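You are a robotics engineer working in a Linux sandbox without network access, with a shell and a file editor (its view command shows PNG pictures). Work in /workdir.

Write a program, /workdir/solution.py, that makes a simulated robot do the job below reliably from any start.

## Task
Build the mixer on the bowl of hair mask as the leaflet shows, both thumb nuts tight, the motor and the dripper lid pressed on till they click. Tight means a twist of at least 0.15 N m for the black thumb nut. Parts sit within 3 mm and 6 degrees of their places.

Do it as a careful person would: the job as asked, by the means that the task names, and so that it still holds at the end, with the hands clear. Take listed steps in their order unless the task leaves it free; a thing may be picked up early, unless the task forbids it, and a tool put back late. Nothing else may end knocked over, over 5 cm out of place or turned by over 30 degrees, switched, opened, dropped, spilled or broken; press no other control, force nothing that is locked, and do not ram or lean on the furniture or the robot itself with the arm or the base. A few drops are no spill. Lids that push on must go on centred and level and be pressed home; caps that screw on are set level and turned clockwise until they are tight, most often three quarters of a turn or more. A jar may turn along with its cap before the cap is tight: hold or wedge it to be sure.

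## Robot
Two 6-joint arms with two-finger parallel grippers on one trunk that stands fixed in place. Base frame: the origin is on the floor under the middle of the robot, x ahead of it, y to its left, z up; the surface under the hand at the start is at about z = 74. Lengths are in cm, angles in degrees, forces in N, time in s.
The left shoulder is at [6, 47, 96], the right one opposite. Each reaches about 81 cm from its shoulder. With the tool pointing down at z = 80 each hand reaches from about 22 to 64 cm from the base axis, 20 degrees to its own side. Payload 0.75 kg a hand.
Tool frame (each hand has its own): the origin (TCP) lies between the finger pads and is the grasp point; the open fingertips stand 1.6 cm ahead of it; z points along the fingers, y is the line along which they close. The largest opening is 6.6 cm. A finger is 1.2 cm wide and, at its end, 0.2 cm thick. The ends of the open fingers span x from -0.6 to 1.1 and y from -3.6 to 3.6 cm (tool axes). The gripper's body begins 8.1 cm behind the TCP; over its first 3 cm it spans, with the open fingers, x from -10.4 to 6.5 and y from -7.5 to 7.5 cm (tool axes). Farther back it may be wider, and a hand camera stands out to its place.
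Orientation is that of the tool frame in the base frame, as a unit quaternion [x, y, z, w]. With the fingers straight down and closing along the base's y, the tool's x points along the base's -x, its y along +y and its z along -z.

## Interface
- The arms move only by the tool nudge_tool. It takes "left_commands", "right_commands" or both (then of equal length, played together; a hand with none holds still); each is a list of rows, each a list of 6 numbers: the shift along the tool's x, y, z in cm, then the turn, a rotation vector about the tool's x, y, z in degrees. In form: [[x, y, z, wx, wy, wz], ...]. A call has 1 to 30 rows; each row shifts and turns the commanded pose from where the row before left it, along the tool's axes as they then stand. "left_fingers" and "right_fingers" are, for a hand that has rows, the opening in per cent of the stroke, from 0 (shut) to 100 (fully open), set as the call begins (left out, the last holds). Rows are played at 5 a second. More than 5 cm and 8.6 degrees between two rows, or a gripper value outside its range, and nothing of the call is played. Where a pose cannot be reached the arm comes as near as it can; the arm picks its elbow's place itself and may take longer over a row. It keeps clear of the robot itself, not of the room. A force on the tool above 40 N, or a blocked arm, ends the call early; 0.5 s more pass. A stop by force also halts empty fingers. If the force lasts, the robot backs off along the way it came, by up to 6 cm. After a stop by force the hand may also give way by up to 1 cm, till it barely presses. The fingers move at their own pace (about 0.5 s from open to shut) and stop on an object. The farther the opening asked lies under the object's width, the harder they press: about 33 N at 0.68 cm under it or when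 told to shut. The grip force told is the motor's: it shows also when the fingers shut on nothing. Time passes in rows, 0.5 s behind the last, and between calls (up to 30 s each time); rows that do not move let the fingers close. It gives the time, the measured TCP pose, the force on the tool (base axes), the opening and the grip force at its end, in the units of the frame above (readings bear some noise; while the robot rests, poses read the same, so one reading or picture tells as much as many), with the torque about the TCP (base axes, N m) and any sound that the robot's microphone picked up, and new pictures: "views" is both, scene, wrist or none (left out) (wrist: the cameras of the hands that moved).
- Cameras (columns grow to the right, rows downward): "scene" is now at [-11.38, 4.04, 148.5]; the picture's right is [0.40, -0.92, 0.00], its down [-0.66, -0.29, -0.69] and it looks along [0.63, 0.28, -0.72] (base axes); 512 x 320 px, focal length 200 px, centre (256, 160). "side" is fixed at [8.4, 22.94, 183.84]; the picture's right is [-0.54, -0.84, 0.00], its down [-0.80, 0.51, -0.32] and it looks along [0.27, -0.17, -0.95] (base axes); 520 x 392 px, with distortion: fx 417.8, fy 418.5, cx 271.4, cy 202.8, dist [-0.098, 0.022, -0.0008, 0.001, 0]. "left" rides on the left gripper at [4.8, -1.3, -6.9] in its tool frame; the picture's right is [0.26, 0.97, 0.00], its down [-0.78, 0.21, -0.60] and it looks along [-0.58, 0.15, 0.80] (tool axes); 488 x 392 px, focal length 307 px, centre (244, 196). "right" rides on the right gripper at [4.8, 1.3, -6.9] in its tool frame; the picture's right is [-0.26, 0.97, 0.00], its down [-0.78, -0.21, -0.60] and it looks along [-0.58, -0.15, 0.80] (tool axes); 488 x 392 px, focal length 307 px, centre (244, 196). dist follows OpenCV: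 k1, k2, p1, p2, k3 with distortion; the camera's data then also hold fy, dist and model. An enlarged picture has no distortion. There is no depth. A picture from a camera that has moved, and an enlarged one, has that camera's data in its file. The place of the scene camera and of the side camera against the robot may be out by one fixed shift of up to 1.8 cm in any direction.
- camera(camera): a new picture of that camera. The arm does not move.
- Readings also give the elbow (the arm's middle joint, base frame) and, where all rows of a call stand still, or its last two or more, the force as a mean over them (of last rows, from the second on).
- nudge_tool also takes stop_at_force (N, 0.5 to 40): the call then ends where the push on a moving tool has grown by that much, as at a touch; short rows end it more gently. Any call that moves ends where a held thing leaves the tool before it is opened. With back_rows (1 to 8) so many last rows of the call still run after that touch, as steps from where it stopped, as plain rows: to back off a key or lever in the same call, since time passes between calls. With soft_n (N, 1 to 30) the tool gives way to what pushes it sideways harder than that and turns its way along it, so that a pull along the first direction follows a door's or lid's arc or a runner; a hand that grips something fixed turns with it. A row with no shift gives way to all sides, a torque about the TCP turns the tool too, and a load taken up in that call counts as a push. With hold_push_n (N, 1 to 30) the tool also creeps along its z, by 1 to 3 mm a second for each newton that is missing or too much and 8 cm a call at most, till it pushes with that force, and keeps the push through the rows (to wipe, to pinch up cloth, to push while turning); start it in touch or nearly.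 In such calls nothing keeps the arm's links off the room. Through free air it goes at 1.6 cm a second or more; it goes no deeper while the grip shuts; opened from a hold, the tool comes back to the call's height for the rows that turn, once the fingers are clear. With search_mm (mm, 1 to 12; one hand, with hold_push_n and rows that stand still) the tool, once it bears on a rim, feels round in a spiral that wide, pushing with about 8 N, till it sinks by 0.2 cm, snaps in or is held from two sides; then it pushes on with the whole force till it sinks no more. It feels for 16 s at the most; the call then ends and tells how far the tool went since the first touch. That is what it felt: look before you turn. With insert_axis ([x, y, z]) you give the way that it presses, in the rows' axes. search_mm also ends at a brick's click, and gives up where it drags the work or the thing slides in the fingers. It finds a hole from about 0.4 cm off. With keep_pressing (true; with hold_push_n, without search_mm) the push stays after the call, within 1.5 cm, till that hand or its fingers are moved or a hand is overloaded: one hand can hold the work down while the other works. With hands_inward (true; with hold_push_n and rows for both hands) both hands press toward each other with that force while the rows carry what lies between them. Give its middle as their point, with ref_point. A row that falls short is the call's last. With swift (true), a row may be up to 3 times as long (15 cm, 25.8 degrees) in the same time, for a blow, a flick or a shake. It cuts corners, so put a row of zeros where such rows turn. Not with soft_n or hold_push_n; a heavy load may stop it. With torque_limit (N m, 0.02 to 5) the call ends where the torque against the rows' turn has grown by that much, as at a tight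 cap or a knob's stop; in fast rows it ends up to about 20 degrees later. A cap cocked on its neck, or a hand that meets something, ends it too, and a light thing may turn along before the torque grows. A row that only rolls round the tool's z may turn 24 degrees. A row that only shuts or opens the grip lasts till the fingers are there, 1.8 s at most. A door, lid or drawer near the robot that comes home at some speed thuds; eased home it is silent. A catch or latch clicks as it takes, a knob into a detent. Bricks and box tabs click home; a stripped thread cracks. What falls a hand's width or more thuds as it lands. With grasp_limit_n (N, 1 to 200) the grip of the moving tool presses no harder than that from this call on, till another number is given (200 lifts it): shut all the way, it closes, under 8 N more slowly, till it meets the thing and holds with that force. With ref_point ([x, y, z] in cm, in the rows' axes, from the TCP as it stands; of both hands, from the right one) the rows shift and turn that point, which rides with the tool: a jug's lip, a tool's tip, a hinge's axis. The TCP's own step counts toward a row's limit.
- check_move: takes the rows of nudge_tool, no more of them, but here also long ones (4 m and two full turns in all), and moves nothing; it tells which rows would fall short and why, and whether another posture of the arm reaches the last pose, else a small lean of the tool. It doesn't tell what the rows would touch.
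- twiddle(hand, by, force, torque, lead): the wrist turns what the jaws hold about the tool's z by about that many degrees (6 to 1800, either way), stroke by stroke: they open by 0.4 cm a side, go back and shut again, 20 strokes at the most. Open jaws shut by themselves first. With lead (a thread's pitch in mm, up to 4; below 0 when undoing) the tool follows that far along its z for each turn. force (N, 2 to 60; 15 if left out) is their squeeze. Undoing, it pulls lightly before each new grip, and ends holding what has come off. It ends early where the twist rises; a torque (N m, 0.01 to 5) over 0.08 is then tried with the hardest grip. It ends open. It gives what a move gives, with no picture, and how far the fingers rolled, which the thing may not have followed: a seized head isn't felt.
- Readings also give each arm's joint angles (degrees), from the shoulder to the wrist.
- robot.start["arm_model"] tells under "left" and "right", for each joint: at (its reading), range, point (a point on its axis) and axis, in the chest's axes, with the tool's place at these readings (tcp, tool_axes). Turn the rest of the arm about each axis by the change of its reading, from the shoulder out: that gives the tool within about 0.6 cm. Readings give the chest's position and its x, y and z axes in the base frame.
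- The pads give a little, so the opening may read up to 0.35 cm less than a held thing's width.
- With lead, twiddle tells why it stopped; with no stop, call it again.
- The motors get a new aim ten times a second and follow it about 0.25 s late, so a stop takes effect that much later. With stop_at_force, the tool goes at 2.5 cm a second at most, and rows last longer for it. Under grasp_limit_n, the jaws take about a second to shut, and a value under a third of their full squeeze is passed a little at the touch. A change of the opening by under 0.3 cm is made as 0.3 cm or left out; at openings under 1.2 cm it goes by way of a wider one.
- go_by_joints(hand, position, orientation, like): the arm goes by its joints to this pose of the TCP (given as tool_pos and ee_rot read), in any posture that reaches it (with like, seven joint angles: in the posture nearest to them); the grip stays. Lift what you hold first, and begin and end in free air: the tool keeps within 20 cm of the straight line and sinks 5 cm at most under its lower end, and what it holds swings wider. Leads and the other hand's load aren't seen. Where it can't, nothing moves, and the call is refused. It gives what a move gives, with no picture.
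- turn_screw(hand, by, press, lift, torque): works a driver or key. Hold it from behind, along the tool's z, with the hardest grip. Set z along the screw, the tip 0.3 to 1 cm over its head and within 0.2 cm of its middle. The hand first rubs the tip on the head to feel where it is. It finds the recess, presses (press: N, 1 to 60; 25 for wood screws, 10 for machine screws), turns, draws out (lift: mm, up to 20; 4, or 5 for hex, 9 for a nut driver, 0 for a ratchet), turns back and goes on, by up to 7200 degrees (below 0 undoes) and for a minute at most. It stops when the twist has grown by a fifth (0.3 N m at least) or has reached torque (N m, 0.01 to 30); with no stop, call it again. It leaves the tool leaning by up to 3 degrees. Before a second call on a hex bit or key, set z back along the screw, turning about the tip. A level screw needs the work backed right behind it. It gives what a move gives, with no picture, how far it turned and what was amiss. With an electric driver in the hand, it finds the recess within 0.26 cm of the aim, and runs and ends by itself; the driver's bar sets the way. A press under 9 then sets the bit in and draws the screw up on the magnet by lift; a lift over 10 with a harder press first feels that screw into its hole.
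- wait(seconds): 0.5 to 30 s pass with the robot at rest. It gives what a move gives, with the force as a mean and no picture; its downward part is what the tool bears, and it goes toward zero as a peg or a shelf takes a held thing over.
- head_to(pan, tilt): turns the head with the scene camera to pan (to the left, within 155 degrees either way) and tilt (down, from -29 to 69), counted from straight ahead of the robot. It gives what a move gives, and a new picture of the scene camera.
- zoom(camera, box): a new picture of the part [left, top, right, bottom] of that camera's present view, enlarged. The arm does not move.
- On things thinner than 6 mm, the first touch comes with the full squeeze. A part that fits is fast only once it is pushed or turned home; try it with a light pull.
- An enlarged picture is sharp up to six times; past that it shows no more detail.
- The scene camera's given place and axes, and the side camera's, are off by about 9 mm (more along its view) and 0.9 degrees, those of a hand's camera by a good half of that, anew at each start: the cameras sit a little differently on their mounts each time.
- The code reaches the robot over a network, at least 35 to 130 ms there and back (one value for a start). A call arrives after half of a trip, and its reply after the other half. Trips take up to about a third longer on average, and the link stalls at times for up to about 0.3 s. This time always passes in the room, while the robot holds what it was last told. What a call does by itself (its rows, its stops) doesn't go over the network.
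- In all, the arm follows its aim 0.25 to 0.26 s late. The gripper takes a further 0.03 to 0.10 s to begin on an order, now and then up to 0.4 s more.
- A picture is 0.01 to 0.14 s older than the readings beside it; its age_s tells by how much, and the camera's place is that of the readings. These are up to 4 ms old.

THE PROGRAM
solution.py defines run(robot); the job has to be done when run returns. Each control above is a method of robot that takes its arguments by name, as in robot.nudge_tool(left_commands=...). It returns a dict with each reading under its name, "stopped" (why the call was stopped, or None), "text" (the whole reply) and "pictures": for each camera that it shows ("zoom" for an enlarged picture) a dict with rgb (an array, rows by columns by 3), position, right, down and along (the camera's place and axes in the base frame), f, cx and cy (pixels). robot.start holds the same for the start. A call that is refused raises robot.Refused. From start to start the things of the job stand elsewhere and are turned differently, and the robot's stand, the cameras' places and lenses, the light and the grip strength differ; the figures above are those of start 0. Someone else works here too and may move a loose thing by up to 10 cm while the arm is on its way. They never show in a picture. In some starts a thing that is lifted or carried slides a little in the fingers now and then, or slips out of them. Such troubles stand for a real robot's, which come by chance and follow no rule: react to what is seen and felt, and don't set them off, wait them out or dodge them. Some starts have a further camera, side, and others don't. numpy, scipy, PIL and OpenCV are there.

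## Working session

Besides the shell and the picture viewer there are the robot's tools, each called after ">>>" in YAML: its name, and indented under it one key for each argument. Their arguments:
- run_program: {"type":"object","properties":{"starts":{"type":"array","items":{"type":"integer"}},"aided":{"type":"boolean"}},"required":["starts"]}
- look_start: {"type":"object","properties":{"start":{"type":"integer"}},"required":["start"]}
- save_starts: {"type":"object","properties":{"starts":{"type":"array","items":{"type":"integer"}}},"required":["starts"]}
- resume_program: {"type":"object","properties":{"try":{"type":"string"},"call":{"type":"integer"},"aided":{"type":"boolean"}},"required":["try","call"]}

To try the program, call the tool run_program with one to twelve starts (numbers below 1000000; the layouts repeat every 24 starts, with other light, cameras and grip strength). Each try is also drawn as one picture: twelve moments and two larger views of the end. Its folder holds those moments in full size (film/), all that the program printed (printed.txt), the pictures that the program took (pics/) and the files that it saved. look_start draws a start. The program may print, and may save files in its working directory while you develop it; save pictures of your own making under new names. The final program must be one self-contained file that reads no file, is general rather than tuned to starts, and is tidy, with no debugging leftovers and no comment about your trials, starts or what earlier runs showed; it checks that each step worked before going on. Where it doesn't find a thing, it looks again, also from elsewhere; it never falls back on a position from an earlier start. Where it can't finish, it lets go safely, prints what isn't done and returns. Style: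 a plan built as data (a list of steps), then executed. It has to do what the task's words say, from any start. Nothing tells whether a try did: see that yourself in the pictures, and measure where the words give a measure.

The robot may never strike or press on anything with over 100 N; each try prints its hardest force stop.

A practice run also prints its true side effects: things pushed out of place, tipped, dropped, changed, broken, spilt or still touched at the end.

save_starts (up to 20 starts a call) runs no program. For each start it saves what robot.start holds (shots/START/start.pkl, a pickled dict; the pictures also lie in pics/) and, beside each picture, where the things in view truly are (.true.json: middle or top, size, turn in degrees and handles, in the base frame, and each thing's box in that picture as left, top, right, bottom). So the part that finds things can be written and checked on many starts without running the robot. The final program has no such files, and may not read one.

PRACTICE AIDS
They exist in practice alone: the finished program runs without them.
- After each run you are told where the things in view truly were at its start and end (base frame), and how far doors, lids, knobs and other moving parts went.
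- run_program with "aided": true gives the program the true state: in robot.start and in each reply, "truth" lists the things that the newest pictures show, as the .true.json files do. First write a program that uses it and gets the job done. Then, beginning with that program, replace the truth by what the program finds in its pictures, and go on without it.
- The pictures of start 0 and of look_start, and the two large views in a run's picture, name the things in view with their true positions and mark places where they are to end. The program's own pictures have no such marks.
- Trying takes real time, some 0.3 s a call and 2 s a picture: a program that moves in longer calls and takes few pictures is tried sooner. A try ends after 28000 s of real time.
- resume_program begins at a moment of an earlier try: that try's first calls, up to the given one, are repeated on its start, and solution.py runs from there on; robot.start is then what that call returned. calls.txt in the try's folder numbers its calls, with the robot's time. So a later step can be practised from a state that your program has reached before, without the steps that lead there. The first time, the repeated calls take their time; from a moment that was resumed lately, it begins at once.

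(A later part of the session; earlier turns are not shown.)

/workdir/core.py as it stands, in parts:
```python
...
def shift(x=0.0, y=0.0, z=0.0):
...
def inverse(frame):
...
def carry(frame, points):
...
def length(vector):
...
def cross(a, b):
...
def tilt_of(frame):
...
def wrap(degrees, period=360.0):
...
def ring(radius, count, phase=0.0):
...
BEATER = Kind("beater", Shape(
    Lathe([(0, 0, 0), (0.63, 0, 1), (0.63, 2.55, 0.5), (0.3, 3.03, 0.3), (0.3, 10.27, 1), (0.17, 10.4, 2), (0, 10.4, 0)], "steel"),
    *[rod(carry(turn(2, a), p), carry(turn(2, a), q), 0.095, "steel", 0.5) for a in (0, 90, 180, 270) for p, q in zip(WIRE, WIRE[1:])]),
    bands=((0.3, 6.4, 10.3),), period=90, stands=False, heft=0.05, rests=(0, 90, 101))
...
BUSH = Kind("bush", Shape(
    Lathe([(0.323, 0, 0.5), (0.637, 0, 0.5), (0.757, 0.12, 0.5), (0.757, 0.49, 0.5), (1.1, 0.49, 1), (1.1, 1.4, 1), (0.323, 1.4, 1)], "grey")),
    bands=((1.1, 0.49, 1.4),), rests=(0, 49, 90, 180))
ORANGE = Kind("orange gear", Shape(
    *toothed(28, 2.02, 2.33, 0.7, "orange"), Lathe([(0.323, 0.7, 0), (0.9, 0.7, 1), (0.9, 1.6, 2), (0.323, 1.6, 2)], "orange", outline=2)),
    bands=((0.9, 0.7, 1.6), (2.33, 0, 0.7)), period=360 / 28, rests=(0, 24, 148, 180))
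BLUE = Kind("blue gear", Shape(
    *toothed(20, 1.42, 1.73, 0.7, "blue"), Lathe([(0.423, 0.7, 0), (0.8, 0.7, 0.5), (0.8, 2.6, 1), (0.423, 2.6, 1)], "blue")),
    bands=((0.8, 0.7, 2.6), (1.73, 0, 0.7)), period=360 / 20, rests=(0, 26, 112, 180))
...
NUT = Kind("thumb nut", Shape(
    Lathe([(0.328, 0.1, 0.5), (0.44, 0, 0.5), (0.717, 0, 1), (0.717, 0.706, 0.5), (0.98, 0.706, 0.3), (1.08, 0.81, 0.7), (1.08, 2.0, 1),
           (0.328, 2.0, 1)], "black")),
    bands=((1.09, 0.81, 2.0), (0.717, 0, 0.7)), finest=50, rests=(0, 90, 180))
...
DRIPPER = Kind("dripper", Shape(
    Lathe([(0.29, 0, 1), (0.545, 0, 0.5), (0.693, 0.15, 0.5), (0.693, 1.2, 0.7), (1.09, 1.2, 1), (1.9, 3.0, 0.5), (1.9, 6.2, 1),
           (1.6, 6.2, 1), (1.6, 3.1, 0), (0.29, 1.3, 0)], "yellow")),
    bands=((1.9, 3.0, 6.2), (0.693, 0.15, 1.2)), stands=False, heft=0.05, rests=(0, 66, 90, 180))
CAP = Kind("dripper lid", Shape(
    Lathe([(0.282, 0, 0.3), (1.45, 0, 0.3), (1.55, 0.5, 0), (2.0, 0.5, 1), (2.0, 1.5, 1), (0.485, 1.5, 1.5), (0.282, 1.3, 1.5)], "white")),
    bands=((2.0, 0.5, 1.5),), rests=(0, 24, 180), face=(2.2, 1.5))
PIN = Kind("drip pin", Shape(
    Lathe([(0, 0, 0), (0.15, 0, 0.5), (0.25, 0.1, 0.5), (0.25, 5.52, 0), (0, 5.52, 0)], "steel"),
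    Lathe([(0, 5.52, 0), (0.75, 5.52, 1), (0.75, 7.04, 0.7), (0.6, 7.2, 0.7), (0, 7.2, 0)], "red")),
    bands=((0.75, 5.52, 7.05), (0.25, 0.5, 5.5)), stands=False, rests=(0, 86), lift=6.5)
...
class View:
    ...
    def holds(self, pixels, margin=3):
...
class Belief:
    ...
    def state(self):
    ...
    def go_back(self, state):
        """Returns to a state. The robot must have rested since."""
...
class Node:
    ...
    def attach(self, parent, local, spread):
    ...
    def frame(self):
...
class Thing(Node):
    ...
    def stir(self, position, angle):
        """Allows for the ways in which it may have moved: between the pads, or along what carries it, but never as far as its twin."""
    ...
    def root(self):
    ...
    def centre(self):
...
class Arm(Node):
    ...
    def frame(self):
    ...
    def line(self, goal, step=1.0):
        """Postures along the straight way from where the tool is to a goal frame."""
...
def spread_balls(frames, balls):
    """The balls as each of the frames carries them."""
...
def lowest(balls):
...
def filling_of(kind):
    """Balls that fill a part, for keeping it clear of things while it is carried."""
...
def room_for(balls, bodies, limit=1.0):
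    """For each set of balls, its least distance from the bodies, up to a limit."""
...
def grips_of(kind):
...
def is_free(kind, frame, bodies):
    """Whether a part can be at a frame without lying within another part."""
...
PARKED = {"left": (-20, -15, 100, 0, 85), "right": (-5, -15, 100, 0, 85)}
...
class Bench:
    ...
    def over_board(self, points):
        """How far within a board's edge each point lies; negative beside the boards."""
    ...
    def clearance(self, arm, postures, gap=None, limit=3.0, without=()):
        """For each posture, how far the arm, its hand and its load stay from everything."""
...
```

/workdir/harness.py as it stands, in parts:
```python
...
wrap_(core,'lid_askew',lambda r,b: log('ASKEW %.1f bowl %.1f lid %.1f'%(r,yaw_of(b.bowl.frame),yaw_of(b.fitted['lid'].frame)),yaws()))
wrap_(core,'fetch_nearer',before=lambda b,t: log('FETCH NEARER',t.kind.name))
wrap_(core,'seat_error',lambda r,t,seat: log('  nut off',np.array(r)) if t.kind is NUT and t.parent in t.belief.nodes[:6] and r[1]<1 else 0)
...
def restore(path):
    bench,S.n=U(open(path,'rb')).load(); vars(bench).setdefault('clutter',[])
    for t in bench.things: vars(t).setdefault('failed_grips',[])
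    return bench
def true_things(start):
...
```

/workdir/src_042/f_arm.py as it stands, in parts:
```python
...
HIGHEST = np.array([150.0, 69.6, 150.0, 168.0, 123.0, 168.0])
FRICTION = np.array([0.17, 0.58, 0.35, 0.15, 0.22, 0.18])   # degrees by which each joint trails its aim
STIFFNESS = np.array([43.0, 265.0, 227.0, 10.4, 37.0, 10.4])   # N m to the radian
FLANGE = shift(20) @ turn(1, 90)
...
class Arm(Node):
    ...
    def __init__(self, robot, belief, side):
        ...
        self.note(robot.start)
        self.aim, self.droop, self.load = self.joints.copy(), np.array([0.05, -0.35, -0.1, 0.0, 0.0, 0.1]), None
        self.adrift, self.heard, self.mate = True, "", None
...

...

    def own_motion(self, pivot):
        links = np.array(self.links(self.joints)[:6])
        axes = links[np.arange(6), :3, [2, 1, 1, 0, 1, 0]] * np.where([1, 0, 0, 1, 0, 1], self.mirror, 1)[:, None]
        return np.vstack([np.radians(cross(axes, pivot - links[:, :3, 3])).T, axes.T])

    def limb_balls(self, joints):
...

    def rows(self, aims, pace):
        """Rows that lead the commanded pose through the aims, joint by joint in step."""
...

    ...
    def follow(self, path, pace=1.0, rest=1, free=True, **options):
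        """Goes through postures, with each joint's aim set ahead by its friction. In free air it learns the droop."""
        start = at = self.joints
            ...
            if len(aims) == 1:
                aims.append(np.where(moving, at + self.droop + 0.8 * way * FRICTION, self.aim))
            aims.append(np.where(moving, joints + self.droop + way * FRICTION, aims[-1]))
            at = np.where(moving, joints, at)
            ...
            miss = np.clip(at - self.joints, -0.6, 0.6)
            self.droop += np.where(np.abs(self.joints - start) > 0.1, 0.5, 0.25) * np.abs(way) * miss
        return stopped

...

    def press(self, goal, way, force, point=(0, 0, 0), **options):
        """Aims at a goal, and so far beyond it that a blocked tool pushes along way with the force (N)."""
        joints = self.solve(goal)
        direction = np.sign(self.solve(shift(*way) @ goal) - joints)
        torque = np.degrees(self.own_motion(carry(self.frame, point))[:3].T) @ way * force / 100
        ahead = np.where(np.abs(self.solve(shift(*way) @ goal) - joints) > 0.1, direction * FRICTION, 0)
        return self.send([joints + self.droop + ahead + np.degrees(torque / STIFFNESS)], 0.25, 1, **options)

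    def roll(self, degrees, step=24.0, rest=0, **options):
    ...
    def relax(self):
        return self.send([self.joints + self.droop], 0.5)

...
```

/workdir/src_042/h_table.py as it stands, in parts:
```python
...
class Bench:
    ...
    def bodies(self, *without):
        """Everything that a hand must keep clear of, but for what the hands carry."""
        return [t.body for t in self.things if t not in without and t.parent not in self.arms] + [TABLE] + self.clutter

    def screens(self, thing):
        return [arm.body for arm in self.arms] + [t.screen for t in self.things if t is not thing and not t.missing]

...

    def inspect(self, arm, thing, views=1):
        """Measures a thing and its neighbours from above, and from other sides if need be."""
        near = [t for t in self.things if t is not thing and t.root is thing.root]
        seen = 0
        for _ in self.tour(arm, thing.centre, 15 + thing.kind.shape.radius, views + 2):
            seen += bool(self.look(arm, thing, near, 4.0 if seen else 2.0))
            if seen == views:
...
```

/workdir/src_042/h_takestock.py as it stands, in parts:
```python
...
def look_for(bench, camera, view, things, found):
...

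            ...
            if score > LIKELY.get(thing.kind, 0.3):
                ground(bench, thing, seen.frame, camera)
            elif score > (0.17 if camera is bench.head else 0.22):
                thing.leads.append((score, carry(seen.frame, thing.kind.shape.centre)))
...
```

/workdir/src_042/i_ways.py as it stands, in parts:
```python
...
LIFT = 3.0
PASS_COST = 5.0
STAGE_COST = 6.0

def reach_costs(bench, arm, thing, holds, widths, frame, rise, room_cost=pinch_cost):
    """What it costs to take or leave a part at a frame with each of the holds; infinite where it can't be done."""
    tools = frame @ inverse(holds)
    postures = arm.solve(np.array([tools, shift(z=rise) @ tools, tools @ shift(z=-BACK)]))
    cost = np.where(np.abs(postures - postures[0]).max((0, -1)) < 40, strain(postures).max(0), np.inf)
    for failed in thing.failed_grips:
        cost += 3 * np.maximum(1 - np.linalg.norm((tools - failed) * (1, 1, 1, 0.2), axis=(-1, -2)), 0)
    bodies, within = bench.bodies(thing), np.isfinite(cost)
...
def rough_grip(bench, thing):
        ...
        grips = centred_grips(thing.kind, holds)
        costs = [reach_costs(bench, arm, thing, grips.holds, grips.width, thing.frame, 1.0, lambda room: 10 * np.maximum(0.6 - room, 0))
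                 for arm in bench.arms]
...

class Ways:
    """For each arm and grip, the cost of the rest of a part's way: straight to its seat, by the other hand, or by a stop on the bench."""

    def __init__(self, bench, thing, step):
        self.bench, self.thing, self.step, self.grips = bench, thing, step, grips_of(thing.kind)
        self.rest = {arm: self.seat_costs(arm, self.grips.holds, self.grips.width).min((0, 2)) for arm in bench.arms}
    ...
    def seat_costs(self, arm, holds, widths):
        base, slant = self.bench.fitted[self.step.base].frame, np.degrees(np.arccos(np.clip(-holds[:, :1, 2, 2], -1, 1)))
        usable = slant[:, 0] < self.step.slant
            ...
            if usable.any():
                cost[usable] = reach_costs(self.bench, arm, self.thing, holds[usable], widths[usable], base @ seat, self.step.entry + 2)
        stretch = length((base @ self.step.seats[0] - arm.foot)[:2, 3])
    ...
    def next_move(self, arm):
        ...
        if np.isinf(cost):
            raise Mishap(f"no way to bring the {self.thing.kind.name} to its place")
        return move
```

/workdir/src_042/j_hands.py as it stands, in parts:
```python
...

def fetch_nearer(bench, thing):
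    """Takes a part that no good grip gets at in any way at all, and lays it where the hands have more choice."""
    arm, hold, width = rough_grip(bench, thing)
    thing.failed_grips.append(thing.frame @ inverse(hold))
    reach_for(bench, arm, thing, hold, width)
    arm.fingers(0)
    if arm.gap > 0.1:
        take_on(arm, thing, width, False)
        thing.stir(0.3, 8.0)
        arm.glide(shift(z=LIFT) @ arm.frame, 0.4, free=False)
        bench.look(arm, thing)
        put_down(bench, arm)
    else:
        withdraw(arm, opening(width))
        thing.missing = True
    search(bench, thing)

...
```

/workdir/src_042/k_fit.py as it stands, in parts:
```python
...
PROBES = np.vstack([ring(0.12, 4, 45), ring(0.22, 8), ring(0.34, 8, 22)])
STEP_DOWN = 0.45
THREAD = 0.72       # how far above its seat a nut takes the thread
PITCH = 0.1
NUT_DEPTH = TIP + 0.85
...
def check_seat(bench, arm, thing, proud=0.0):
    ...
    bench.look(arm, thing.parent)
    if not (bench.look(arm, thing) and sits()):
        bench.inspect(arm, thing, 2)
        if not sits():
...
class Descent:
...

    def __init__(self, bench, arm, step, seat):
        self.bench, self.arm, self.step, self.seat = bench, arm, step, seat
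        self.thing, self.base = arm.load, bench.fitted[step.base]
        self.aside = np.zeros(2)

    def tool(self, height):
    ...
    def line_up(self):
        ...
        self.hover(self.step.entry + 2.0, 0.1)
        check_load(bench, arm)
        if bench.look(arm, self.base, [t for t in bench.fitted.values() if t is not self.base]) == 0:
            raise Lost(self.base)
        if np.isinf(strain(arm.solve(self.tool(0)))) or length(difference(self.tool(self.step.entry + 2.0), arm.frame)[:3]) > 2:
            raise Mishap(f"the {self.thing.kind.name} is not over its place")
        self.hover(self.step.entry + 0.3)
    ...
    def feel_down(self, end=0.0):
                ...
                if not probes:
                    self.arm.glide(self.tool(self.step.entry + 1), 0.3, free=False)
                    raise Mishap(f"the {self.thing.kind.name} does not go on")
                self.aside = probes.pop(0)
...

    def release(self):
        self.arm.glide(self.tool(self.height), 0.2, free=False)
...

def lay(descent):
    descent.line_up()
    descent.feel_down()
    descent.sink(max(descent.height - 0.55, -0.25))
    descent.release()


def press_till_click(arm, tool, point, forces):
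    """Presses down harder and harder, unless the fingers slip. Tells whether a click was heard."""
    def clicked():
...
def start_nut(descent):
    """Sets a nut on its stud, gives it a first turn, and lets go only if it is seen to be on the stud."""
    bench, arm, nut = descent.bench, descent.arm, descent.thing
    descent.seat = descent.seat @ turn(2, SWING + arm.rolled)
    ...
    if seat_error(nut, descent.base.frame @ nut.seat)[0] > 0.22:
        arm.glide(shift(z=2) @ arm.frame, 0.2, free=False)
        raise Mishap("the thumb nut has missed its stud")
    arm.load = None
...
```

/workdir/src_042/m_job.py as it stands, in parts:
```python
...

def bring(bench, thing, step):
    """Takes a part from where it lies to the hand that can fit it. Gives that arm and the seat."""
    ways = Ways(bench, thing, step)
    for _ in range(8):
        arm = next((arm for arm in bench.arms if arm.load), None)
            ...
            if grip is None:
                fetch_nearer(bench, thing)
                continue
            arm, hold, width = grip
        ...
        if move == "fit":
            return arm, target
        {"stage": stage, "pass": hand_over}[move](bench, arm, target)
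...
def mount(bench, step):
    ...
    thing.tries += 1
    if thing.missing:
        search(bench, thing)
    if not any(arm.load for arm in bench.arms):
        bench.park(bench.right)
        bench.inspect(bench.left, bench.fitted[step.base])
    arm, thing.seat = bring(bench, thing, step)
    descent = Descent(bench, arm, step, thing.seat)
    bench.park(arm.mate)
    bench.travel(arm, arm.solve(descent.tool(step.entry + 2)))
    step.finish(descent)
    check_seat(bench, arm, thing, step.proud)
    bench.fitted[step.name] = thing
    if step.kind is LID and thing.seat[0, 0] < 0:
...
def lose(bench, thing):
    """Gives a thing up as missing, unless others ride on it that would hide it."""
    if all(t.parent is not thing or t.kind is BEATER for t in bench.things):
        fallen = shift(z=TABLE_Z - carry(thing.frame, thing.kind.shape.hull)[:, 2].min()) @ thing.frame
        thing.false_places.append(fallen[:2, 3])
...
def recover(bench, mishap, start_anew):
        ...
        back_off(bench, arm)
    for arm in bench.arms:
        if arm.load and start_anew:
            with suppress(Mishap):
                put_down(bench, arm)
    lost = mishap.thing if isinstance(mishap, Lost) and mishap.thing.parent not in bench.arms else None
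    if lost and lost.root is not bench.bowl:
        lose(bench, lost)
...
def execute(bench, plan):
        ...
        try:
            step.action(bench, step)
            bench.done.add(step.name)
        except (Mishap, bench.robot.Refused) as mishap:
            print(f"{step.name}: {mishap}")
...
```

```bash
cd /workdir; python3 tools/why.py "042_start40/ck/thumb nut 1 tight" "thumb nut" | cut -c1-300 | head -5; cp v/a.png v/a40.png; ls runs/042_start56/ck/ | tr '\n' ';'; python3 tools/why.py "042_start56/ck/thumb nut 1 tight" "thumb nut" | cut -c1-300 | head -5; cp v/a.png v/a56.png; python3 tools/mont.py v/a.png 2 0.6 v/a40.png v/a56.png
```

```text
board with holders [44.94 -6.48 77.32] 0 False | board with pegs [46.12 53.76 75.35] 0 False | leaflet [94.53 37.09 87.25] 0 False | bowl [43.93 21.61 78.39] 1 False | lid [44.17 21.4  84.74] 0 False | cover [45.67 20.64 85.7 ] 1 False | motor [ 49.55 -18.02  77.07] 90 False | dripper [60.53  7.86 7
[65.   -7.19 75.  ]
left reachable 0 of 1656
right reachable 35 of 1656
    (-0.7847480371711286, 45, np.float64(2.18), {'board with holders': -0.73, 'drip pin': -0.78})
beater 1.pkl;beater 2.pkl;blue gear.pkl;bowl within reach, with the beaters out of its way.pkl;bowl within reach.pkl;bush 1.pkl;bush 2.pkl;cover.pkl;lid.pkl;orange gear 1.pkl;orange gear 2.pkl;survey of the bench.pkl;thumb nut 1 tight.pkl;thumb nut 1.pkl;board with holders [49.36 -6.54 77.31] 0 False | board with pegs [52.63 59.52 75.4 ] 0 False | leaflet [103.97  34.66  87.25] 0 False | bowl [50.93 21.5  78.39] 0 False | lid [51.14 21.24 84.76] 0 False | cover [51.24 19.58 85.7 ] 1 False | motor [ 47.34 -10.79  77.  ] 90 False | dripper [58.09 -7.4
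[ 68.85 -10.46  75.04]
left reachable 0 of 1656
right reachable 15 of 1656
    (-1.2219853010843975, 45, np.float64(2.18), {'board with holders': -0.34, 'dripper': -0.76, 'drip pin': -1.22})
```

View /workdir/v/a.png

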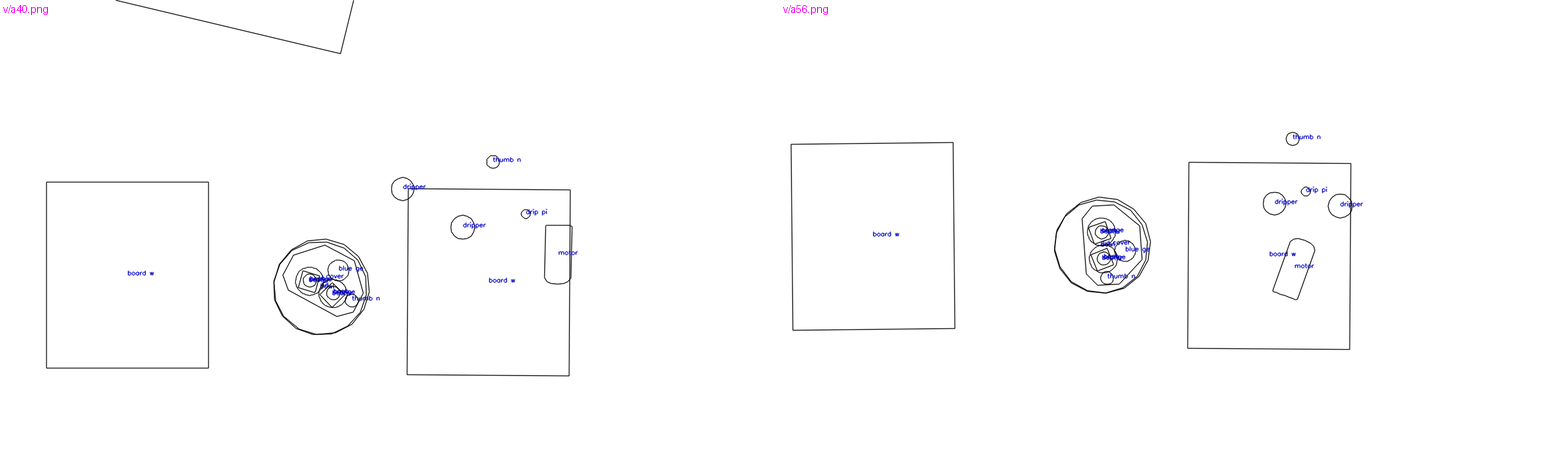

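```bash
cd /workdir; python3 - <<'E'
import sys; sys.path.insert(0,'tools')
from ed import *
edit('src/f_arm.py',
('FRICTION = np.array([0.17, 0.58, 0.35, 0.15, 0.22, 0.18])   # degrees by which each joint trails its aim\n',
'''FRICTION = np.array([0.135, 0.2, 0.15, 0.15, 0.16, 0.135])   # degrees by which each joint trails its aim
BINDING = np.array([0, 0.53, 0.53, 0, 0, 0])                 # and so much more for each degree that it sags
SAG = np.array([[0, 0.0097, 0, 0, 0, 0],                     # degrees to the centimetre of lever: of the elbow,
                [0, 0.0097, 0.0075, 0, 0, 0],                # the wrist
                [0, 0.0097, 0.0075, 0.044, 0.02, 0]])        # and the hand
'''),
('self.joints.copy(), np.array([0.05, -0.35, -0.1, 0.0, 0.0, 0.1]), None','self.joints.copy(), np.zeros(6), None'),
('''    def own_motion(self, pivot):
        links = np.array(self.links(self.joints)[:6])
        axes = links[np.arange(6), :3, [2, 1, 1, 0, 1, 0]] * np.where([1, 0, 0, 1, 0, 1], self.mirror, 1)[:, None]
        return np.vstack([np.radians(cross(axes, pivot - links[:, :3, 3])).T, axes.T])
''','''    def hinges(self, joints):
        """The axes of the joints, and a point on each."""
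        links = np.array(self.links(joints)[:6])
        return links[np.arange(6), :3, [2, 1, 1, 0, 1, 0]] * np.where([1, 0, 0, 1, 0, 1], self.mirror, 1)[:, None], links[:, :3, 3]

    def own_motion(self, pivot):
        axes, points = self.hinges(self.joints)
        return np.vstack([np.radians(cross(axes, pivot - points)).T, axes.T])
'''),
('''    def rows(self, aims, pace):''','''    def lead(self, joints, way=0.0):
        """The aim that brings the arm to rest in a posture, against its weight and the friction of joints that turn some way."""
        axes, points = self.hinges(joints)
        masses = np.array([points[2], points[4], carry(self.tool_at(joints), (0, 0, -10))])
        sag = (SAG * cross(axes, masses[:, None] - points)[..., 2]).sum(0)
        return joints + self.droop + sag + way * (FRICTION + BINDING * np.abs(sag))

    def rows(self, aims, pace):'''),
("with each joint's aim set ahead by its friction. In free air it learns the droop.","with each joint's aim set ahead. In free air it learns what droop is left."),
('at + self.droop + 0.8 * way * FRICTION','self.lead(at, 0.8 * way)'),
('joints + self.droop + way * FRICTION, aims','self.lead(joints, way), aims'),
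('> 0.1, 0.5, 0.25) * np.abs(way)','> 0.1, 0.3, 0.25) * np.abs(way)'),
('''        direction = np.sign(self.solve(shift(*way) @ goal) - joints)
''','''        onward = self.solve(shift(*way) @ goal) - joints
'''),
('''        ahead = np.where(np.abs(self.solve(shift(*way) @ goal) - joints) > 0.1, direction * FRICTION, 0)
        return self.send([joints + self.droop + ahead + np.degrees(torque / STIFFNESS)], 0.25, 1, **options)
''','''        return self.send([self.lead(joints, np.sign(onward) * (np.abs(onward) > 0.1)) + np.degrees(torque / STIFFNESS)], 0.25, 1)
'''),
('def press(self, goal, way, force, point=(0, 0, 0), **options):','def press(self, goal, way, force, point):'),
('self.send([self.joints + self.droop], 0.5)','self.send([self.lead(self.joints)], 0.5)'),
)
edit('src/h_table.py',
('if t not in without and t.parent not in self.arms]','if t not in without and t.root.parent not in self.arms]'),
('''    def screens(self, thing):''','''    def kin(self, thing):
        return [t for t in self.things if t is not thing and t.root is thing.root]

    def screens(self, thing):'''),
('''    def inspect(self, arm, thing, views=1):
        """Measures a thing and its neighbours from above, and from other sides if need be."""
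        near = [t for t in self.things if t is not thing and t.root is thing.root]
''','''    def inspect(self, arm, thing, views=1, least=0.0):
        """Measures a thing and its kin from above, and from other sides if need be."""
'''),
('seen += bool(self.look(arm, thing, near, 4.0 if seen else 2.0))','seen += (self.look(arm, thing, self.kin(thing), 4.0 if seen else 2.0) or 0) > least'),
)
edit('src/h_takestock.py',
('''                ground(bench, thing, seen.frame, camera)
            elif''','''                state = bench.belief.state()
                ground(bench, thing, seen.frame, camera)
                if not is_free(thing.kind, thing.frame, [twin.body for twin in bench.all(thing.kind) if twin is not thing and not twin.missing]):
                    bench.belief.go_back(state)
            elif'''))
edit('src/i_ways.py',
('PASS_COST = 5.0','PASS_COST = 4.5'),
('def reach_costs(bench, arm, thing, holds, widths, frame, rise, room_cost=pinch_cost):\n    """What it costs to take or leave a part at a frame with each of the holds; infinite where it can\'t be done."""',
 'def reach_costs(bench, arm, thing, holds, widths, frame, rise, care=0.2, room_cost=pinch_cost):\n    """What it costs to take or leave a part at a frame with each of the holds; infinite where it can\'t be done.\n\n    An arm that is nearly straight moves in jerks; care tells how much that matters."""'),
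('''strain(postures).max(0), np.inf)
''','''strain(postures).max(0), np.inf)
    cost += care * (np.maximum(44 - postures[..., 2].min(0), 0) / 2.5) ** 2
'''),
('thing.frame, 1.0, lambda room','thing.frame, 1.0, 0.2, lambda room'),
('''    def __init__(self, bench, thing, step):
        self.bench, self.thing, self.step, self.grips = bench, thing, step, grips_of(thing.kind)''','''    def __init__(self, bench, thing, step, base):
        self.bench, self.thing, self.step, self.base, self.grips = bench, thing, step, base, grips_of(thing.kind)'''),
('self.bench.fitted[self.step.base].frame, np','self.base.frame, np'),
('base @ seat, self.step.entry + 2)','base @ seat, self.step.entry + 2, 1.0)'),
('''its place")
        return move''','''its place")
        if move[0] == "pass":
            alike = (self.grips.width == arm.width) & (self.grips.holds[:, 0, :3, 2] @ self.thing.local[:3, 2] > 0.97)
            self.rest[arm][alike] = np.maximum(self.rest[arm][alike], cost) + PASS_COST
        return move'''),
)
edit('src/k_fit.py',
('STEP_DOWN = 0.45\n','STEP_DOWN = 0.45\nPLAINLY = 0.3       # the score of a match that leaves no doubt\n'),
('''    if not (bench.look(arm, thing) and sits()):
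        bench.inspect(arm, thing, 2)''','''    if (bench.look(arm, thing) or 0) < PLAINLY or not sits():
        bench.inspect(arm, thing, 2, PLAINLY)'''),
('''    def __init__(self, bench, arm, step, seat):
        self.bench, self.arm, self.step, self.seat = bench, arm, step, seat
        self.thing, self.base = arm.load, bench.fitted[step.base]
        self.aside = np.zeros(2)
''','''    def __init__(self, bench, arm, step, base, seat):
        self.bench, self.arm, self.step, self.base, self.seat = bench, arm, step, base, seat
        self.thing, self.aside = arm.load, np.zeros(2)

    def __enter__(self):
        self.bench.park(self.arm.mate)
        self.bench.travel(self.arm, self.arm.solve(self.tool(self.step.entry + 2)))
        return self

    def __exit__(self, *_):
        """A part that is still in the hand is drawn straight up and clear."""
        if self.arm.load and self.height < self.step.entry + 0.5:
            self.arm.glide(shift(z=self.step.entry + 1.2 - self.height) @ self.arm.frame, 0.2, free=False)
'''),
('[t for t in bench.fitted.values() if t is not self.base]','bench.kin(self.base)'),
('''                    self.arm.glide(self.tool(self.step.entry + 1), 0.3, free=False)
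''',''),
('''        arm.glide(shift(z=2) @ arm.frame, 0.2, free=False)
''',''),
('''def lay(descent):
    descent.line_up()
    descent.feel_down()
    descent.sink(max(descent.height - 0.55, -0.25))
    descent.release()
''','''def lay(descent):
    descent.line_up()
    if descent.step.slides:
        descent.feel_down(descent.step.entry - 1.5)
        descent.check_entered(0.5)
    descent.feel_down()
    descent.sink(max(descent.height - 0.55, -0.25))
    descent.release()
'''),
('''    def release(self):''','''    def check_entered(self, play):
        """Makes sure that the part has found its way, and has not just given way in the fingers."""
        check_load(self.bench, self.arm)
        self.bench.look(self.arm, self.base, self.bench.kin(self.base))
        aside, _, angle = seat_error(self.thing, self.base.frame @ self.seat)
        if aside > play or angle > 12:
            raise Mishap(f"the {self.thing.kind.name} has missed its place")

    def release(self):'''),
('''    check_load(bench, arm)
    bench.look(arm, descent.base, bench.all(COVER))
    if seat_error(nut, descent.base.frame @ nut.seat)[0] > 0.22:
        raise Mishap("the thumb nut has missed its stud")
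''','''    descent.check_entered(0.22)
'''),
('bench, arm, nut = descent.bench, descent.arm, descent.thing','arm, nut = descent.arm, descent.thing'),
)
edit('src/m_job.py',
('''def bring(bench, thing, step):
    """Takes a part from where it lies to the hand that can fit it. Gives that arm and the seat."""
    ways = Ways(bench, thing, step)
''','''def hook_nearer(bench, thing):
    """Puts the drip pin into the hole of a part that no hand gets at, and slides the part to a better place."""
    pin, corners = bench.all(PIN)[0], carry(thing.frame, thing.kind.shape.hull)
    if thing.kind not in HOLED or abs(wrap(tilt_of(thing.frame), 180)) > 12:
        raise Mishap(f"no way to get at the {thing.kind.name}")
    seat = inverse(thing.frame) @ shift(*thing.centre[:2], corners[:, 2].min() + 0.5)
    with bring(bench, pin, Step("hook", None, seats=(seat,), entry=np.ptp(corners[:, 2]) - 0.5, slant=70), thing) as descent:
        arm = descent.arm
        way = slide_way(bench, arm, thing, descent.tool(0))
        descent.line_up()
        descent.feel_down()
        start = arm.frame
        arm.glide(way @ start, 0.15, free=False)
        thing.local = shift(*(arm.frame - start)[:2, 3]) @ thing.local
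        thing.stir(0.3, 20.0)
    put_down(bench, arm)


def bring(bench, thing, step, base):
    """Takes a part from where it lies to the hand that can fit it. Gives the descent that is left to do."""
    if thing.missing:
        search(bench, thing)
    ways = Ways(bench, thing, step, base)
'''),
('''                fetch_nearer(bench, thing)
                continue''','''                rough = rough_grip(bench, thing)
                fetch_nearer(bench, thing, *rough) if rough else hook_nearer(bench, thing)
                continue'''),
('return arm, target','return Descent(bench, arm, step, base, target)'),
('''    if thing.missing:
        search(bench, thing)
    if not any(arm.load for arm in bench.arms):
        bench.park(bench.right)
        bench.inspect(bench.left, bench.fitted[step.base])
    arm, thing.seat = bring(bench, thing, step)
    descent = Descent(bench, arm, step, thing.seat)
    bench.park(arm.mate)
    bench.travel(arm, arm.solve(descent.tool(step.entry + 2)))
    step.finish(descent)
    check_seat(bench, arm, thing, step.proud)
''','''    if not any(arm.load for arm in bench.arms):
        bench.park(bench.right)
        bench.inspect(bench.left, bench.fitted[step.base])
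    with bring(bench, thing, step, bench.fitted[step.base]) as descent:
        thing.seat = descent.seat
        step.finish(descent)
    check_seat(bench, descent.arm, thing, step.proud)
'''),
('''    """Gives a thing up as missing, unless others ride on it that would hide it."""
    if all(t.parent is not thing or t.kind is BEATER for t in bench.things):
''','''    """Gives a thing up as missing, unless fitted parts ride on it that would hide it. A clicked lid goes with its dripper."""
    thing = thing.parent if thing.kind is CAP and thing.clicked else thing
    if all(t.parent is not thing or t.kind is BEATER or t.clicked for t in bench.fitted.values()):
        for rider in bench.things:
            if rider.parent is thing and rider not in bench.fitted.values():
                lose(bench, rider)
'''),
('''        try:
            step.action(bench, step)
''','''        try:
            for arm in bench.arms:
                if arm.load and arm.load.kind is not step.kind:
                    put_down(bench, arm)
            step.action(bench, step)
'''),
)
E
grep -n "clicked" src/*.py | cut -c1-150
```

```text
src/e_belief.py:91:        self.seat, self.clicked, self.tries = None, False, 0
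src/k_fit.py:126:    def clicked():
src/k_fit.py:130:        if clicked() or arm.frame[2, 3] < tool[2, 3] - 0.6 or arm.press(tool, -UP, force, point):
src/k_fit.py:132:    return clicked()
src/k_fit.py:140:    thing.clicked = press_till_click(arm, descent.tool(0.1), thing.local[:3, 3], (10, 15, 19, 23, 26, 29))
src/k_fit.py:145:    """Presses a part that has not clicked yet with the fingertips, from above."""
src/k_fit.py:147:    if not thing.clicked:
src/k_fit.py:155:        thing.clicked = press_till_click(arm, tool, (0, 0, TIP), (8, 20, 26, 30, 33, 36, 40, 45))
src/k_fit.py:158:        if not thing.clicked:
src/m_job.py:143:    Step("motor clicked", press_home, "motor", tries=2, vital=False),
src/m_job.py:146:    Step("dripper lid clicked", press_home, "dripper lid", tries=2, vital=False),
src/m_job.py:153:    """Gives a thing up as missing, unless fitted parts ride on it that would hide it. A clicked lid goes with its dripper."""
src/m_job.py:154:    thing = thing.parent if thing.kind is CAP and thing.clicked else thing
src/m_job.py:155:    if all(t.parent is not thing or t.kind is BEATER or t.clicked for t in bench.fitted.values()):
```

```bash
cd /workdir; python3 - <<'E'
import sys; sys.path.insert(0,'tools')
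from ed import *
edit('src/m_job.py',
('''    thing = thing.parent if thing.kind is CAP and thing.clicked else thing
    if all(t.parent is not thing or t.kind is BEATER or t.clicked for t in bench.fitted.values()):
''','''    capped = [cap for cap in bench.all(CAP) if cap.clicked and cap in bench.fitted.values()]
    thing = thing.parent if thing in capped else thing
    if all(t.parent is not thing or t.kind is BEATER or t in capped for t in bench.fitted.values()):
'''),
('''                rough = rough_grip(bench, thing)
                fetch_nearer(bench, thing, *rough) if rough else hook_nearer(bench, thing)
''','''                fetch_nearer(bench, thing)
'''),
('''def bring(bench, thing, step, base):''','''def fetch_nearer(bench, thing):
    """Gets a part that no good grip reaches to where the hands have more choice."""
    holed = thing.kind in (NUT, BUSH, ORANGE, BLUE, CAP, DRIPPER) and abs(wrap(tilt_of(thing.frame), 180)) < 12
    try:
        grip = rough_grip(bench, thing)
    except Mishap:
        if not holed:
            raise
        grip = None
    if holed and (grip is None or len(thing.failed_grips) % 3 == 2):
        hook_nearer(bench, thing)
    else:
        lift_nearer(bench, thing, *grip)


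def bring(bench, thing, step, base):'''),
('''    if thing.kind not in HOLED or abs(wrap(tilt_of(thing.frame), 180)) > 12:
        raise Mishap(f"no way to get at the {thing.kind.name}")
''',''),
)
edit('src/j_hands.py',
('''def fetch_nearer(bench, thing):
    """Takes a part that no good grip gets at in any way at all, and lays it where the hands have more choice."""
    arm, hold, width = rough_grip(bench, thing)
''','''def lift_nearer(bench, thing, arm, hold, width):
    """Takes a part with a rough grip, and lays it on a free place."""
'''))
edit('src/i_ways.py',
('''class Ways:''','''def slide_way(bench, arm, thing, tool):
    """The level shift by which the tool, with what it holds, best slides a part to where good grips reach it."""
    grips, balls, options = grips_of(thing.kind), spread_balls(thing.frame, filling_of(thing.kind)), []
    balls[:, 2] = np.maximum(balls[:, 2], lowest(balls) + 0.75)
    level, others = bench.over_board(thing.centre[None])[0] > 0, [t.body for t in bench.things if t not in (thing, arm.load)]
    for way in np.vstack([ring(far, 36) for far in (3, 6, 9, 12, 15)]):
        shifts = np.array([shift(*share * way) for share in np.linspace(0.1, 1, 10)])
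        postures = arm.solve(shifts @ tool)
        if np.isfinite(strain(postures)).all() and ((bench.over_board((shifts @ np.r_[thing.centre, 1])[:, :3]) > 0) == level).all():
            if room_for(spread_balls(shifts, balls), others).min() > 0 and bench.clearance(arm, postures, without=[thing]).min() > 0.1:
                options.append((length((shifts[-1] @ thing.frame - arm.foot)[:2, 3]), shifts[-1]))
    ways = [way for _, way in sorted(options, key=lambda option: option[0])[:12]]
    costs = [min(reach_costs(bench, hand, thing, grips.holds, grips.width, way @ thing.frame, LIFT).min() for hand in bench.arms) for way in ways]
    if not ways:
        raise Mishap(f"there is no room to slide the {thing.kind.name} nearer")
    return ways[np.argmin(costs)]


class Ways:'''))
edit('harness.py',("wrap_(core,'fetch_nearer',","wrap_(core,'hook_nearer',before=lambda b,t: log('HOOK',t.kind.name,t.centre))\nwrap_(core,'slide_way',lambda r,*a: log('SLIDE',r[:3,3]))\nwrap_(core,'fetch_nearer',"),
("    for t in bench.things: vars(t).setdefault('failed_grips',[])\n","    for a in bench.arms: a.droop=a.droop*(int(path.split('runs/')[1][:3])>44)\n"))
E
python3 tools/build.py; cat > tools/plan.py <<'E'
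"""Dry run of the planner from a checkpoint."""
import sys; sys.path.insert(0,'/workdir')
from harness import *
def dry(b,thing,step,base):
    ways=Ways(b,thing,step,base); out=[]; arm=None
    for _ in range(8):
        if arm is None:
            g=ways.first_grip(max(thing.kind.lift,0))
            if g is None: return None,out+['NO GRIP']
            arm,hold,w=g; tool=thing.frame@inverse(hold); arm.joints=arm.solve(tool); out.append('%s%d(e%d)'%(arm.side[0],pitch(hold),arm.joints[2]))
            thing.attach(arm,hold,np.zeros((6,6))); arm.load,arm.width=thing,w
        move,target=ways.next_move(arm)
        if move=='fit':
            d=Descent(b,arm,step,base,target); arm.joints=arm.solve(d.tool(step.entry+2)); out.append('F%s%d(e%d)'%(arm.side[0],pitch(thing.local),arm.joints[2])); return d,out
        arm.joints=np.r_[PARKED[arm.side],0.]; 
        if move=='stage':
            out.append('S'); thing.attach(None,target,np.zeros((6,6))); arm.load=None; arm=None
        else:
            j,hold,w=meeting(b,arm,target); arm.load=None; arm=arm.mate; thing.attach(arm,hold,np.zeros((6,6))); arm.load,arm.width=thing,w; out.append('P%d'%pitch(hold))
    return None,out
if __name__=='__main__':
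  for ck in sys.argv[2:]:
    b=restore('/workdir/runs/'+ck+'.pkl'); line=[]
    for a in b.arms: a.joints=np.r_[PARKED[a.side],0.]
    for step in PLAN:
        if step.kind and step.name not in b.done:
            thing=min([t for t in b.all(step.kind) if t not in b.fitted.values()],key=lambda t:length(t.centre-b.bowl.centre)); base=b.fitted[step.base]; seat=step.seats[0]
            if step.kind.name in sys.argv[1].split(',') or sys.argv[1]=='all':
                try: d,out=dry(b,thing,step,base)
                except Mishap as e: d,out=None,[str(e)]
                line.append(step.name+': '+' '.join(out)); seat=d.seat if d else seat
            for a in b.arms: a.load=None; a.joints=np.r_[PARKED[a.side],0.]
            thing.attach(base,seat,np.zeros((6,6))); thing.seat=seat; b.fitted[step.name]=thing
    print(ck.split('/')[0],' | '.join(line),flush=True)
E
cat > /tmp/h.py <<'E'
import sys; sys.path.insert(0,'/workdir/tools')
from plan import *
for ck in ("042_start40/ck/thumb nut 1 tight","042_start56/ck/thumb nut 1 tight"):
    b=restore('/workdir/runs/'+ck+'.pkl')
    for a in b.arms: a.joints=np.r_[PARKED[a.side],0.]
    thing=max(b.all(NUT),key=lambda t:t.centre[0]); pin=b.all(PIN)[0]; corners=carry(thing.frame,thing.kind.shape.hull)
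    seat = inverse(thing.frame) @ shift(*thing.centre[:2], corners[:, 2].min() + 0.5)
    t0=time.time()
    d,out=dry(b,pin,Step("hook", None, seats=(seat,), entry=np.ptp(corners[:, 2]) - 0.5, slant=70),thing)
    print(out,time.time()-t0)
    if d:
        print(d.arm.solve(d.tool(0)),b.clearance(d.arm,d.arm.solve(d.tool(0))[None],without=[thing]), d.tool(0))
        print(slide_way(b,d.arm,thing,d.tool(0))[:3,3],time.time()-t0)
E
python3 /tmp/h.py
```

```text
['r-45(e47)', 'Fr-45(e45)'] 0.2647736072540283
[ 28.81  61.21  46.73  33.94  38.49 124.53] [0.5] [[ 0.35  0.87  0.35 64.44]
 [ 0.61 -0.5   0.61 -8.17]
 [ 0.71  0.   -0.71 82.06]
 [ 0.    0.    0.    1.  ]]
[ -2.6  -14.77   0.  ] 0.8154430389404297
['r-45(e51)', 'Fr-45(e45)'] 0.0768582820892334
[ 27.24  61.37  45.77  23.51  30.2  143.14] [0.54] [[  0.5    0.71   0.5   68.05]
 [  0.5   -0.71   0.5  -11.26]
 [  0.71   0.    -0.71  82.1 ]
 [  0.     0.     0.     1.  ]]
[ -0. -15.   0.] 0.42360424995422363
```

```bash
cd /workdir; grep "CHECKPOINT thumb nut 1 tight" runs/042_start40/log.txt runs/042_start56/log.txt; cat > solution.py <<'E'
import sys; sys.path.insert(0,'/workdir')
from harness import *
def run(robot): resume(robot,'042_start56/ck/thumb nut 1 tight')
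E
```

```text
runs/042_start40/log.txt: 540 CHECKPOINT thumb nut 1 tight call 540 real 2006 cpu 178 robot 928.1
runs/042_start56/log.txt: 604 CHECKPOINT thumb nut 1 tight call 604 real 2839 cpu 375 robot 1209.3
```

```bash
cd /workdir; cat > solution.py <<'E'
import sys; sys.path.insert(0,'/workdir')
from harness import *
def test(b,step):
    nut=max(b.all(NUT),key=lambda t:min(length((t.centre-a.foot[:3,3])[:2]) for a in b.arms))
    if nut.missing: core.search(b,nut)
    b.park(b.left); core.identify(b,b.right,nut)
    core.hook_nearer(b,nut)
    core.identify(b,b.right,nut)
    arm,hold,w=easiest(b,nut,grips_of(NUT)); core.pick(b,arm,nut,hold,w,3.0); core.put_down(b,arm)
    core.search(b,b.all(PIN)[0]); core.identify(b,b.right,b.all(PIN)[0])
def run(robot):
    s=Step('hook test',test,tries=2); hook(s)
    log('undone',execute(Bench(Spy(robot)),[PLAN[0],s]))
E
```

```text
(no output)
```

>>> run_program:
  starts: [56,40,35,36]
  aided: true

```text
start 56: the program ran to its end; ended at 461 s after 206 calls; force stops 0; side effects: none; picture: runs/045_start56/film.png
truly, at the start (base frame, cm): mixer bowl middle [56.7, 18.2, 78.4], turned 8.0 degrees; wire beater middle [33.0, 62.7, 79.2], turned 38.0 degrees; grey bush middle [43.7, 57.8, 75.5], turned -114.0 degrees; orange gear middle [38.4, 7.9, 75.4], turned 175.0 degrees; wire beater middle [60.8, 47.3, 80.0], turned 90.0 degrees; grey bush middle [39.0, 59.8, 75.5], turned 163.0 degrees; orange gear middle [35.8, -0.9, 75.6], turned -44.0 degrees; bowl lid middle [58.7, 65.4, 77.5], turned -118.0 degrees; blue gear middle [34.2, -15.5, 76.1], turned 156.0 degrees; gear cover middle [48.2, -1.0, 77.2], turned -90.0 degrees; oil dripper middle [58.2, -7.3, 77.9], turned -97.0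 degrees; red drip pin middle [60.5, -12.5, 78.7], turned -90.0 degrees; black thumb nut middle [38.1, -25.2, 75.0], turned -170.0 degrees; black thumb nut middle [69.1, -10.3, 75.0], turned 104.0 degrees; cordless motor middle [47.5, -10.7, 77.0], turned 71.0 degrees; dripper lid middle [57.9, -18.3, 75.5], turned -53.0 degrees
truly, at the end (base frame, cm): mixer bowl middle [56.7, 18.2, 78.4], turned 8.0 degrees; wire beater middle [33.0, 62.7, 79.2], turned 38.0 degrees; grey bush middle [43.7, 57.8, 75.5], turned -114.0 degrees; orange gear middle [38.5, 8.1, 75.4], turned 176.0 degrees; wire beater middle [60.8, 47.3, 80.0], turned 90.0 degrees; grey bush middle [39.0, 59.8, 75.5], turned 163.0 degrees; orange gear middle [35.9, -0.8, 75.6], turned -44.0 degrees; bowl lid middle [58.7, 65.4, 77.5], turned -118.0 degrees; blue gear middle [34.2, -15.4, 76.1], turned 156.0 degrees; gear cover middle [48.3, -0.9, 77.2], turned -90.0 degrees; oil dripper middle [58.3, -7.2, 77.9], turned -97.0 degrees; red drip pin middle [39.1, -6.3, 75.3], turned -92.0 degrees; black thumb nut middle [38.1, -25.2, 75.0], turned -170.0 degrees; black thumb nut middle [40.8, -0.3, 75.8], turned 89.0 degrees; cordless motor middle [47.6, -10.7, 77.0], turned 70.0 degrees; dripper lid middle [57.9, -18.3, 75.5], turned -54.0 degrees
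hook test: the drip pin is not where it was thought to be

start 40: the program ran to its end; ended at 293 s after 120 calls; force stops 0; side effects: none; picture: runs/045_start40/film.png
truly, at the start (base frame, cm): mixer bowl middle [43.4, 21.4, 78.4], turned -119.0 degrees; wire beater middle [42.5, 66.6, 80.0], turned 162.0 degrees; grey bush middle [31.5, 66.3, 75.5], turned -167.0 degrees; orange gear middle [46.3, 4.2, 75.6], turned -105.0 degrees; wire beater middle [32.6, 47.6, 80.0], turned -29.0 degrees; grey bush middle [31.6, 55.2, 75.5], turned -151.0 degrees; orange gear middle [36.9, -17.7, 75.6], turned 18.0 degrees; bowl lid middle [49.4, 47.2, 77.5], turned 146.0 degrees; blue gear middle [30.4, -19.5, 76.1], turned -70.0 degrees; gear cover middle [38.5, -6.0, 77.2], turned -7.0 degrees; oil dripper middle [59.9, 7.9, 77.1], turned -101.0 degrees; red drip pin middle [55.5, -12.5, 78.7], turned -90.0 degrees; black thumb nut middle [64.5, -7.1, 75.0], turned 137.0 degrees; black thumb nut middle [50.3, -12.5, 75.8], turned -136.0 degrees; cordless motor middle [49.2, -18.0, 77.0], turned 171.0 degrees; dripper lid middle [53.7, -2.1, 75.5], turned -135.0 degrees
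truly, at the end (base frame, cm): mixer bowl middle [43.4, 21.4, 78.4], turned -119.0 degrees; wire beater middle [42.5, 66.6, 80.0], turned 162.0 degrees; grey bush middle [31.5, 66.3, 75.5], turned -167.0 degrees; orange gear middle [46.3, 4.2, 75.6], turned -105.0 degrees; wire beater middle [32.6, 47.6, 80.0], turned -29.0 degrees; grey bush middle [31.6, 55.2, 75.5], turned -151.0 degrees; orange gear middle [36.9, -17.7, 75.6], turned 18.0 degrees; bowl lid middle [49.4, 47.2, 77.5], turned 146.0 degrees; blue gear middle [30.4, -19.5, 76.1], turned -70.0 degrees; gear cover middle [38.5, -6.0, 77.2], turned -7.0 degrees; oil dripper middle [59.9, 7.9, 77.1], turned -101.0 degrees; red drip pin middle [44.2, -1.6, 75.3], turned -93.0 degrees; black thumb nut middle [31.1, -0.7, 75.8], turned -158.0 degrees; black thumb nut middle [50.3, -12.5, 75.8], turned -136.0 degrees; cordless motor middle [49.2, -18.0, 77.0], turned 91.0 degrees; dripper lid middle [53.7, -2.1, 75.5], turned -135.0 degrees

start 35: the program ran to its end; ended at 305 s after 122 calls; force stops 0; side effects: none; picture: runs/045_start35/film.png
truly, at the start (base frame, cm): mixer bowl middle [38.8, 7.2, 78.4], turned 87.0 degrees; wire beater middle [32.7, 33.3, 80.0], turned 138.0 degrees; grey bush middle [38.9, 51.8, 75.5], turned 23.0 degrees; orange gear middle [29.3, -10.8, 75.6], turned 150.0 degrees; wire beater middle [37.5, 45.1, 80.0], turned 47.0 degrees; grey bush middle [45.5, 48.3, 75.5], turned -126.0 degrees; orange gear middle [34.6, -20.0, 75.6], turned 169.0 degrees; bowl lid middle [52.7, 31.3, 77.5], turned 177.0 degrees; blue gear middle [30.0, -29.2, 76.1], turned 103.0 degrees; gear cover middle [43.2, -15.5, 77.2], turned -92.0 degrees; oil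 dripper middle [51.8, -12.3, 77.9], turned -152.0 degrees; red drip pin middle [54.9, -27.5, 78.7], turned -92.0 degrees; black thumb nut middle [65.2, -8.9, 75.0], turned 63.0 degrees; black thumb nut middle [55.9, -39.5, 75.0], turned 106.0 degrees; cordless motor middle [48.8, -35.8, 76.8], turned -24.0 degrees; dripper lid middle [58.9, -22.8, 75.5], turned -165.0 degrees
truly, at the end (base frame, cm): mixer bowl middle [38.8, 7.2, 78.4], turned 87.0 degrees; wire beater middle [32.7, 33.3, 80.0], turned 138.0 degrees; grey bush middle [38.9, 51.8, 75.5], turned 23.0 degrees; orange gear middle [29.3, -10.8, 75.6], turned 150.0 degrees; wire beater middle [37.5, 45.1, 80.0], turned 47.0 degrees; grey bush middle [45.5, 48.3, 75.5], turned -126.0 degrees; orange gear middle [34.6, -20.0, 75.6], turned 169.0 degrees; bowl lid middle [52.7, 31.3, 77.5], turned 177.0 degrees; blue gear middle [29.9, -29.2, 76.1], turned 103.0 degrees; gear cover middle [43.2, -15.5, 77.2], turned -92.0 degrees; oil dripper middle [51.8, -12.3, 77.9], turned -152.0 degrees; red drip pin middle [31.2, -2.0, 74.5], turned 17.0 degrees; black thumb nut middle [32.5, -0.4, 75.0], turned 108.0 degrees; black thumb nut middle [55.9, -39.5, 75.0], turned 106.0 degrees; cordless motor middle [48.8, -35.8, 76.8], turned -24.0 degrees; dripper lid middle [58.9, -22.8, 75.5], turned -165.0 degrees

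start 36: the program ran to its end; ended at 310 s after 122 calls; force stops 0; side effects: none; picture: runs/045_start36/film.png
truly, at the start (base frame, cm): mixer bowl middle [52.4, 17.6, 78.4], turned 1.0 degrees; wire beater middle [40.3, 47.2, 80.0], turned -169.0 degrees; grey bush middle [38.2, 57.5, 75.0], turned 177.0 degrees; orange gear middle [53.2, -31.2, 75.4], turned 65.0 degrees; wire beater middle [40.2, 30.0, 80.0], turned 26.0 degrees; grey bush middle [51.8, 35.0, 75.5], turned 132.0 degrees; orange gear middle [35.0, -7.9, 75.6], turned -68.0 degrees; bowl lid middle [55.7, 50.1, 77.5], turned -51.0 degrees; blue gear middle [37.7, -27.7, 76.1], turned -120.0 degrees; gear cover middle [51.6, -1.8, 77.0], turned -48.0 degrees; oil dripper middle [69.4, -15.3, 75.7], turned 69.0 degrees; red drip pin middle [59.9, -23.0, 78.7], turned -92.0 degrees; black thumb nut middle [63.2, -7.6, 75.8], turned -58.0 degrees; black thumb nut middle [69.6, -29.0, 75.0], turned 103.0 degrees; cordless motor middle [37.5, -20.8, 77.0], turned 110.0 degrees; dripper lid middle [50.9, -23.5, 75.5], turned -125.0 degrees
truly, at the end (base frame, cm): mixer bowl middle [52.4, 17.6, 78.4], turned 1.0 degrees; wire beater middle [40.3, 47.2, 80.0], turned -169.0 degrees; grey bush middle [38.2, 57.5, 75.0], turned 177.0 degrees; orange gear middle [53.2, -31.2, 75.4], turned 65.0 degrees; wire beater middle [40.2, 30.0, 80.0], turned 26.0 degrees; grey bush middle [51.8, 35.0, 75.5], turned 132.0 degrees; orange gear middle [34.9, -7.9, 75.6], turned -68.0 degrees; bowl lid middle [55.7, 50.1, 77.5], turned -51.0 degrees; blue gear middle [37.7, -27.7, 76.1], turned -120.0 degrees; gear cover middle [51.6, -1.8, 77.0], turned -48.0 degrees; oil dripper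 middle [69.4, -15.3, 75.7], turned 69.0 degrees; red drip pin middle [39.0, 5.4, 74.5], turned 31.0 degrees; black thumb nut middle [37.6, -0.3, 75.0], turned 14.0 degrees; black thumb nut middle [69.6, -29.0, 75.0], turned 103.0 degrees; cordless motor middle [38.0, -19.1, 77.0], turned 72.0 degrees; dripper lid middle [50.8, -23.5, 75.5], turned -125.0 degrees
```

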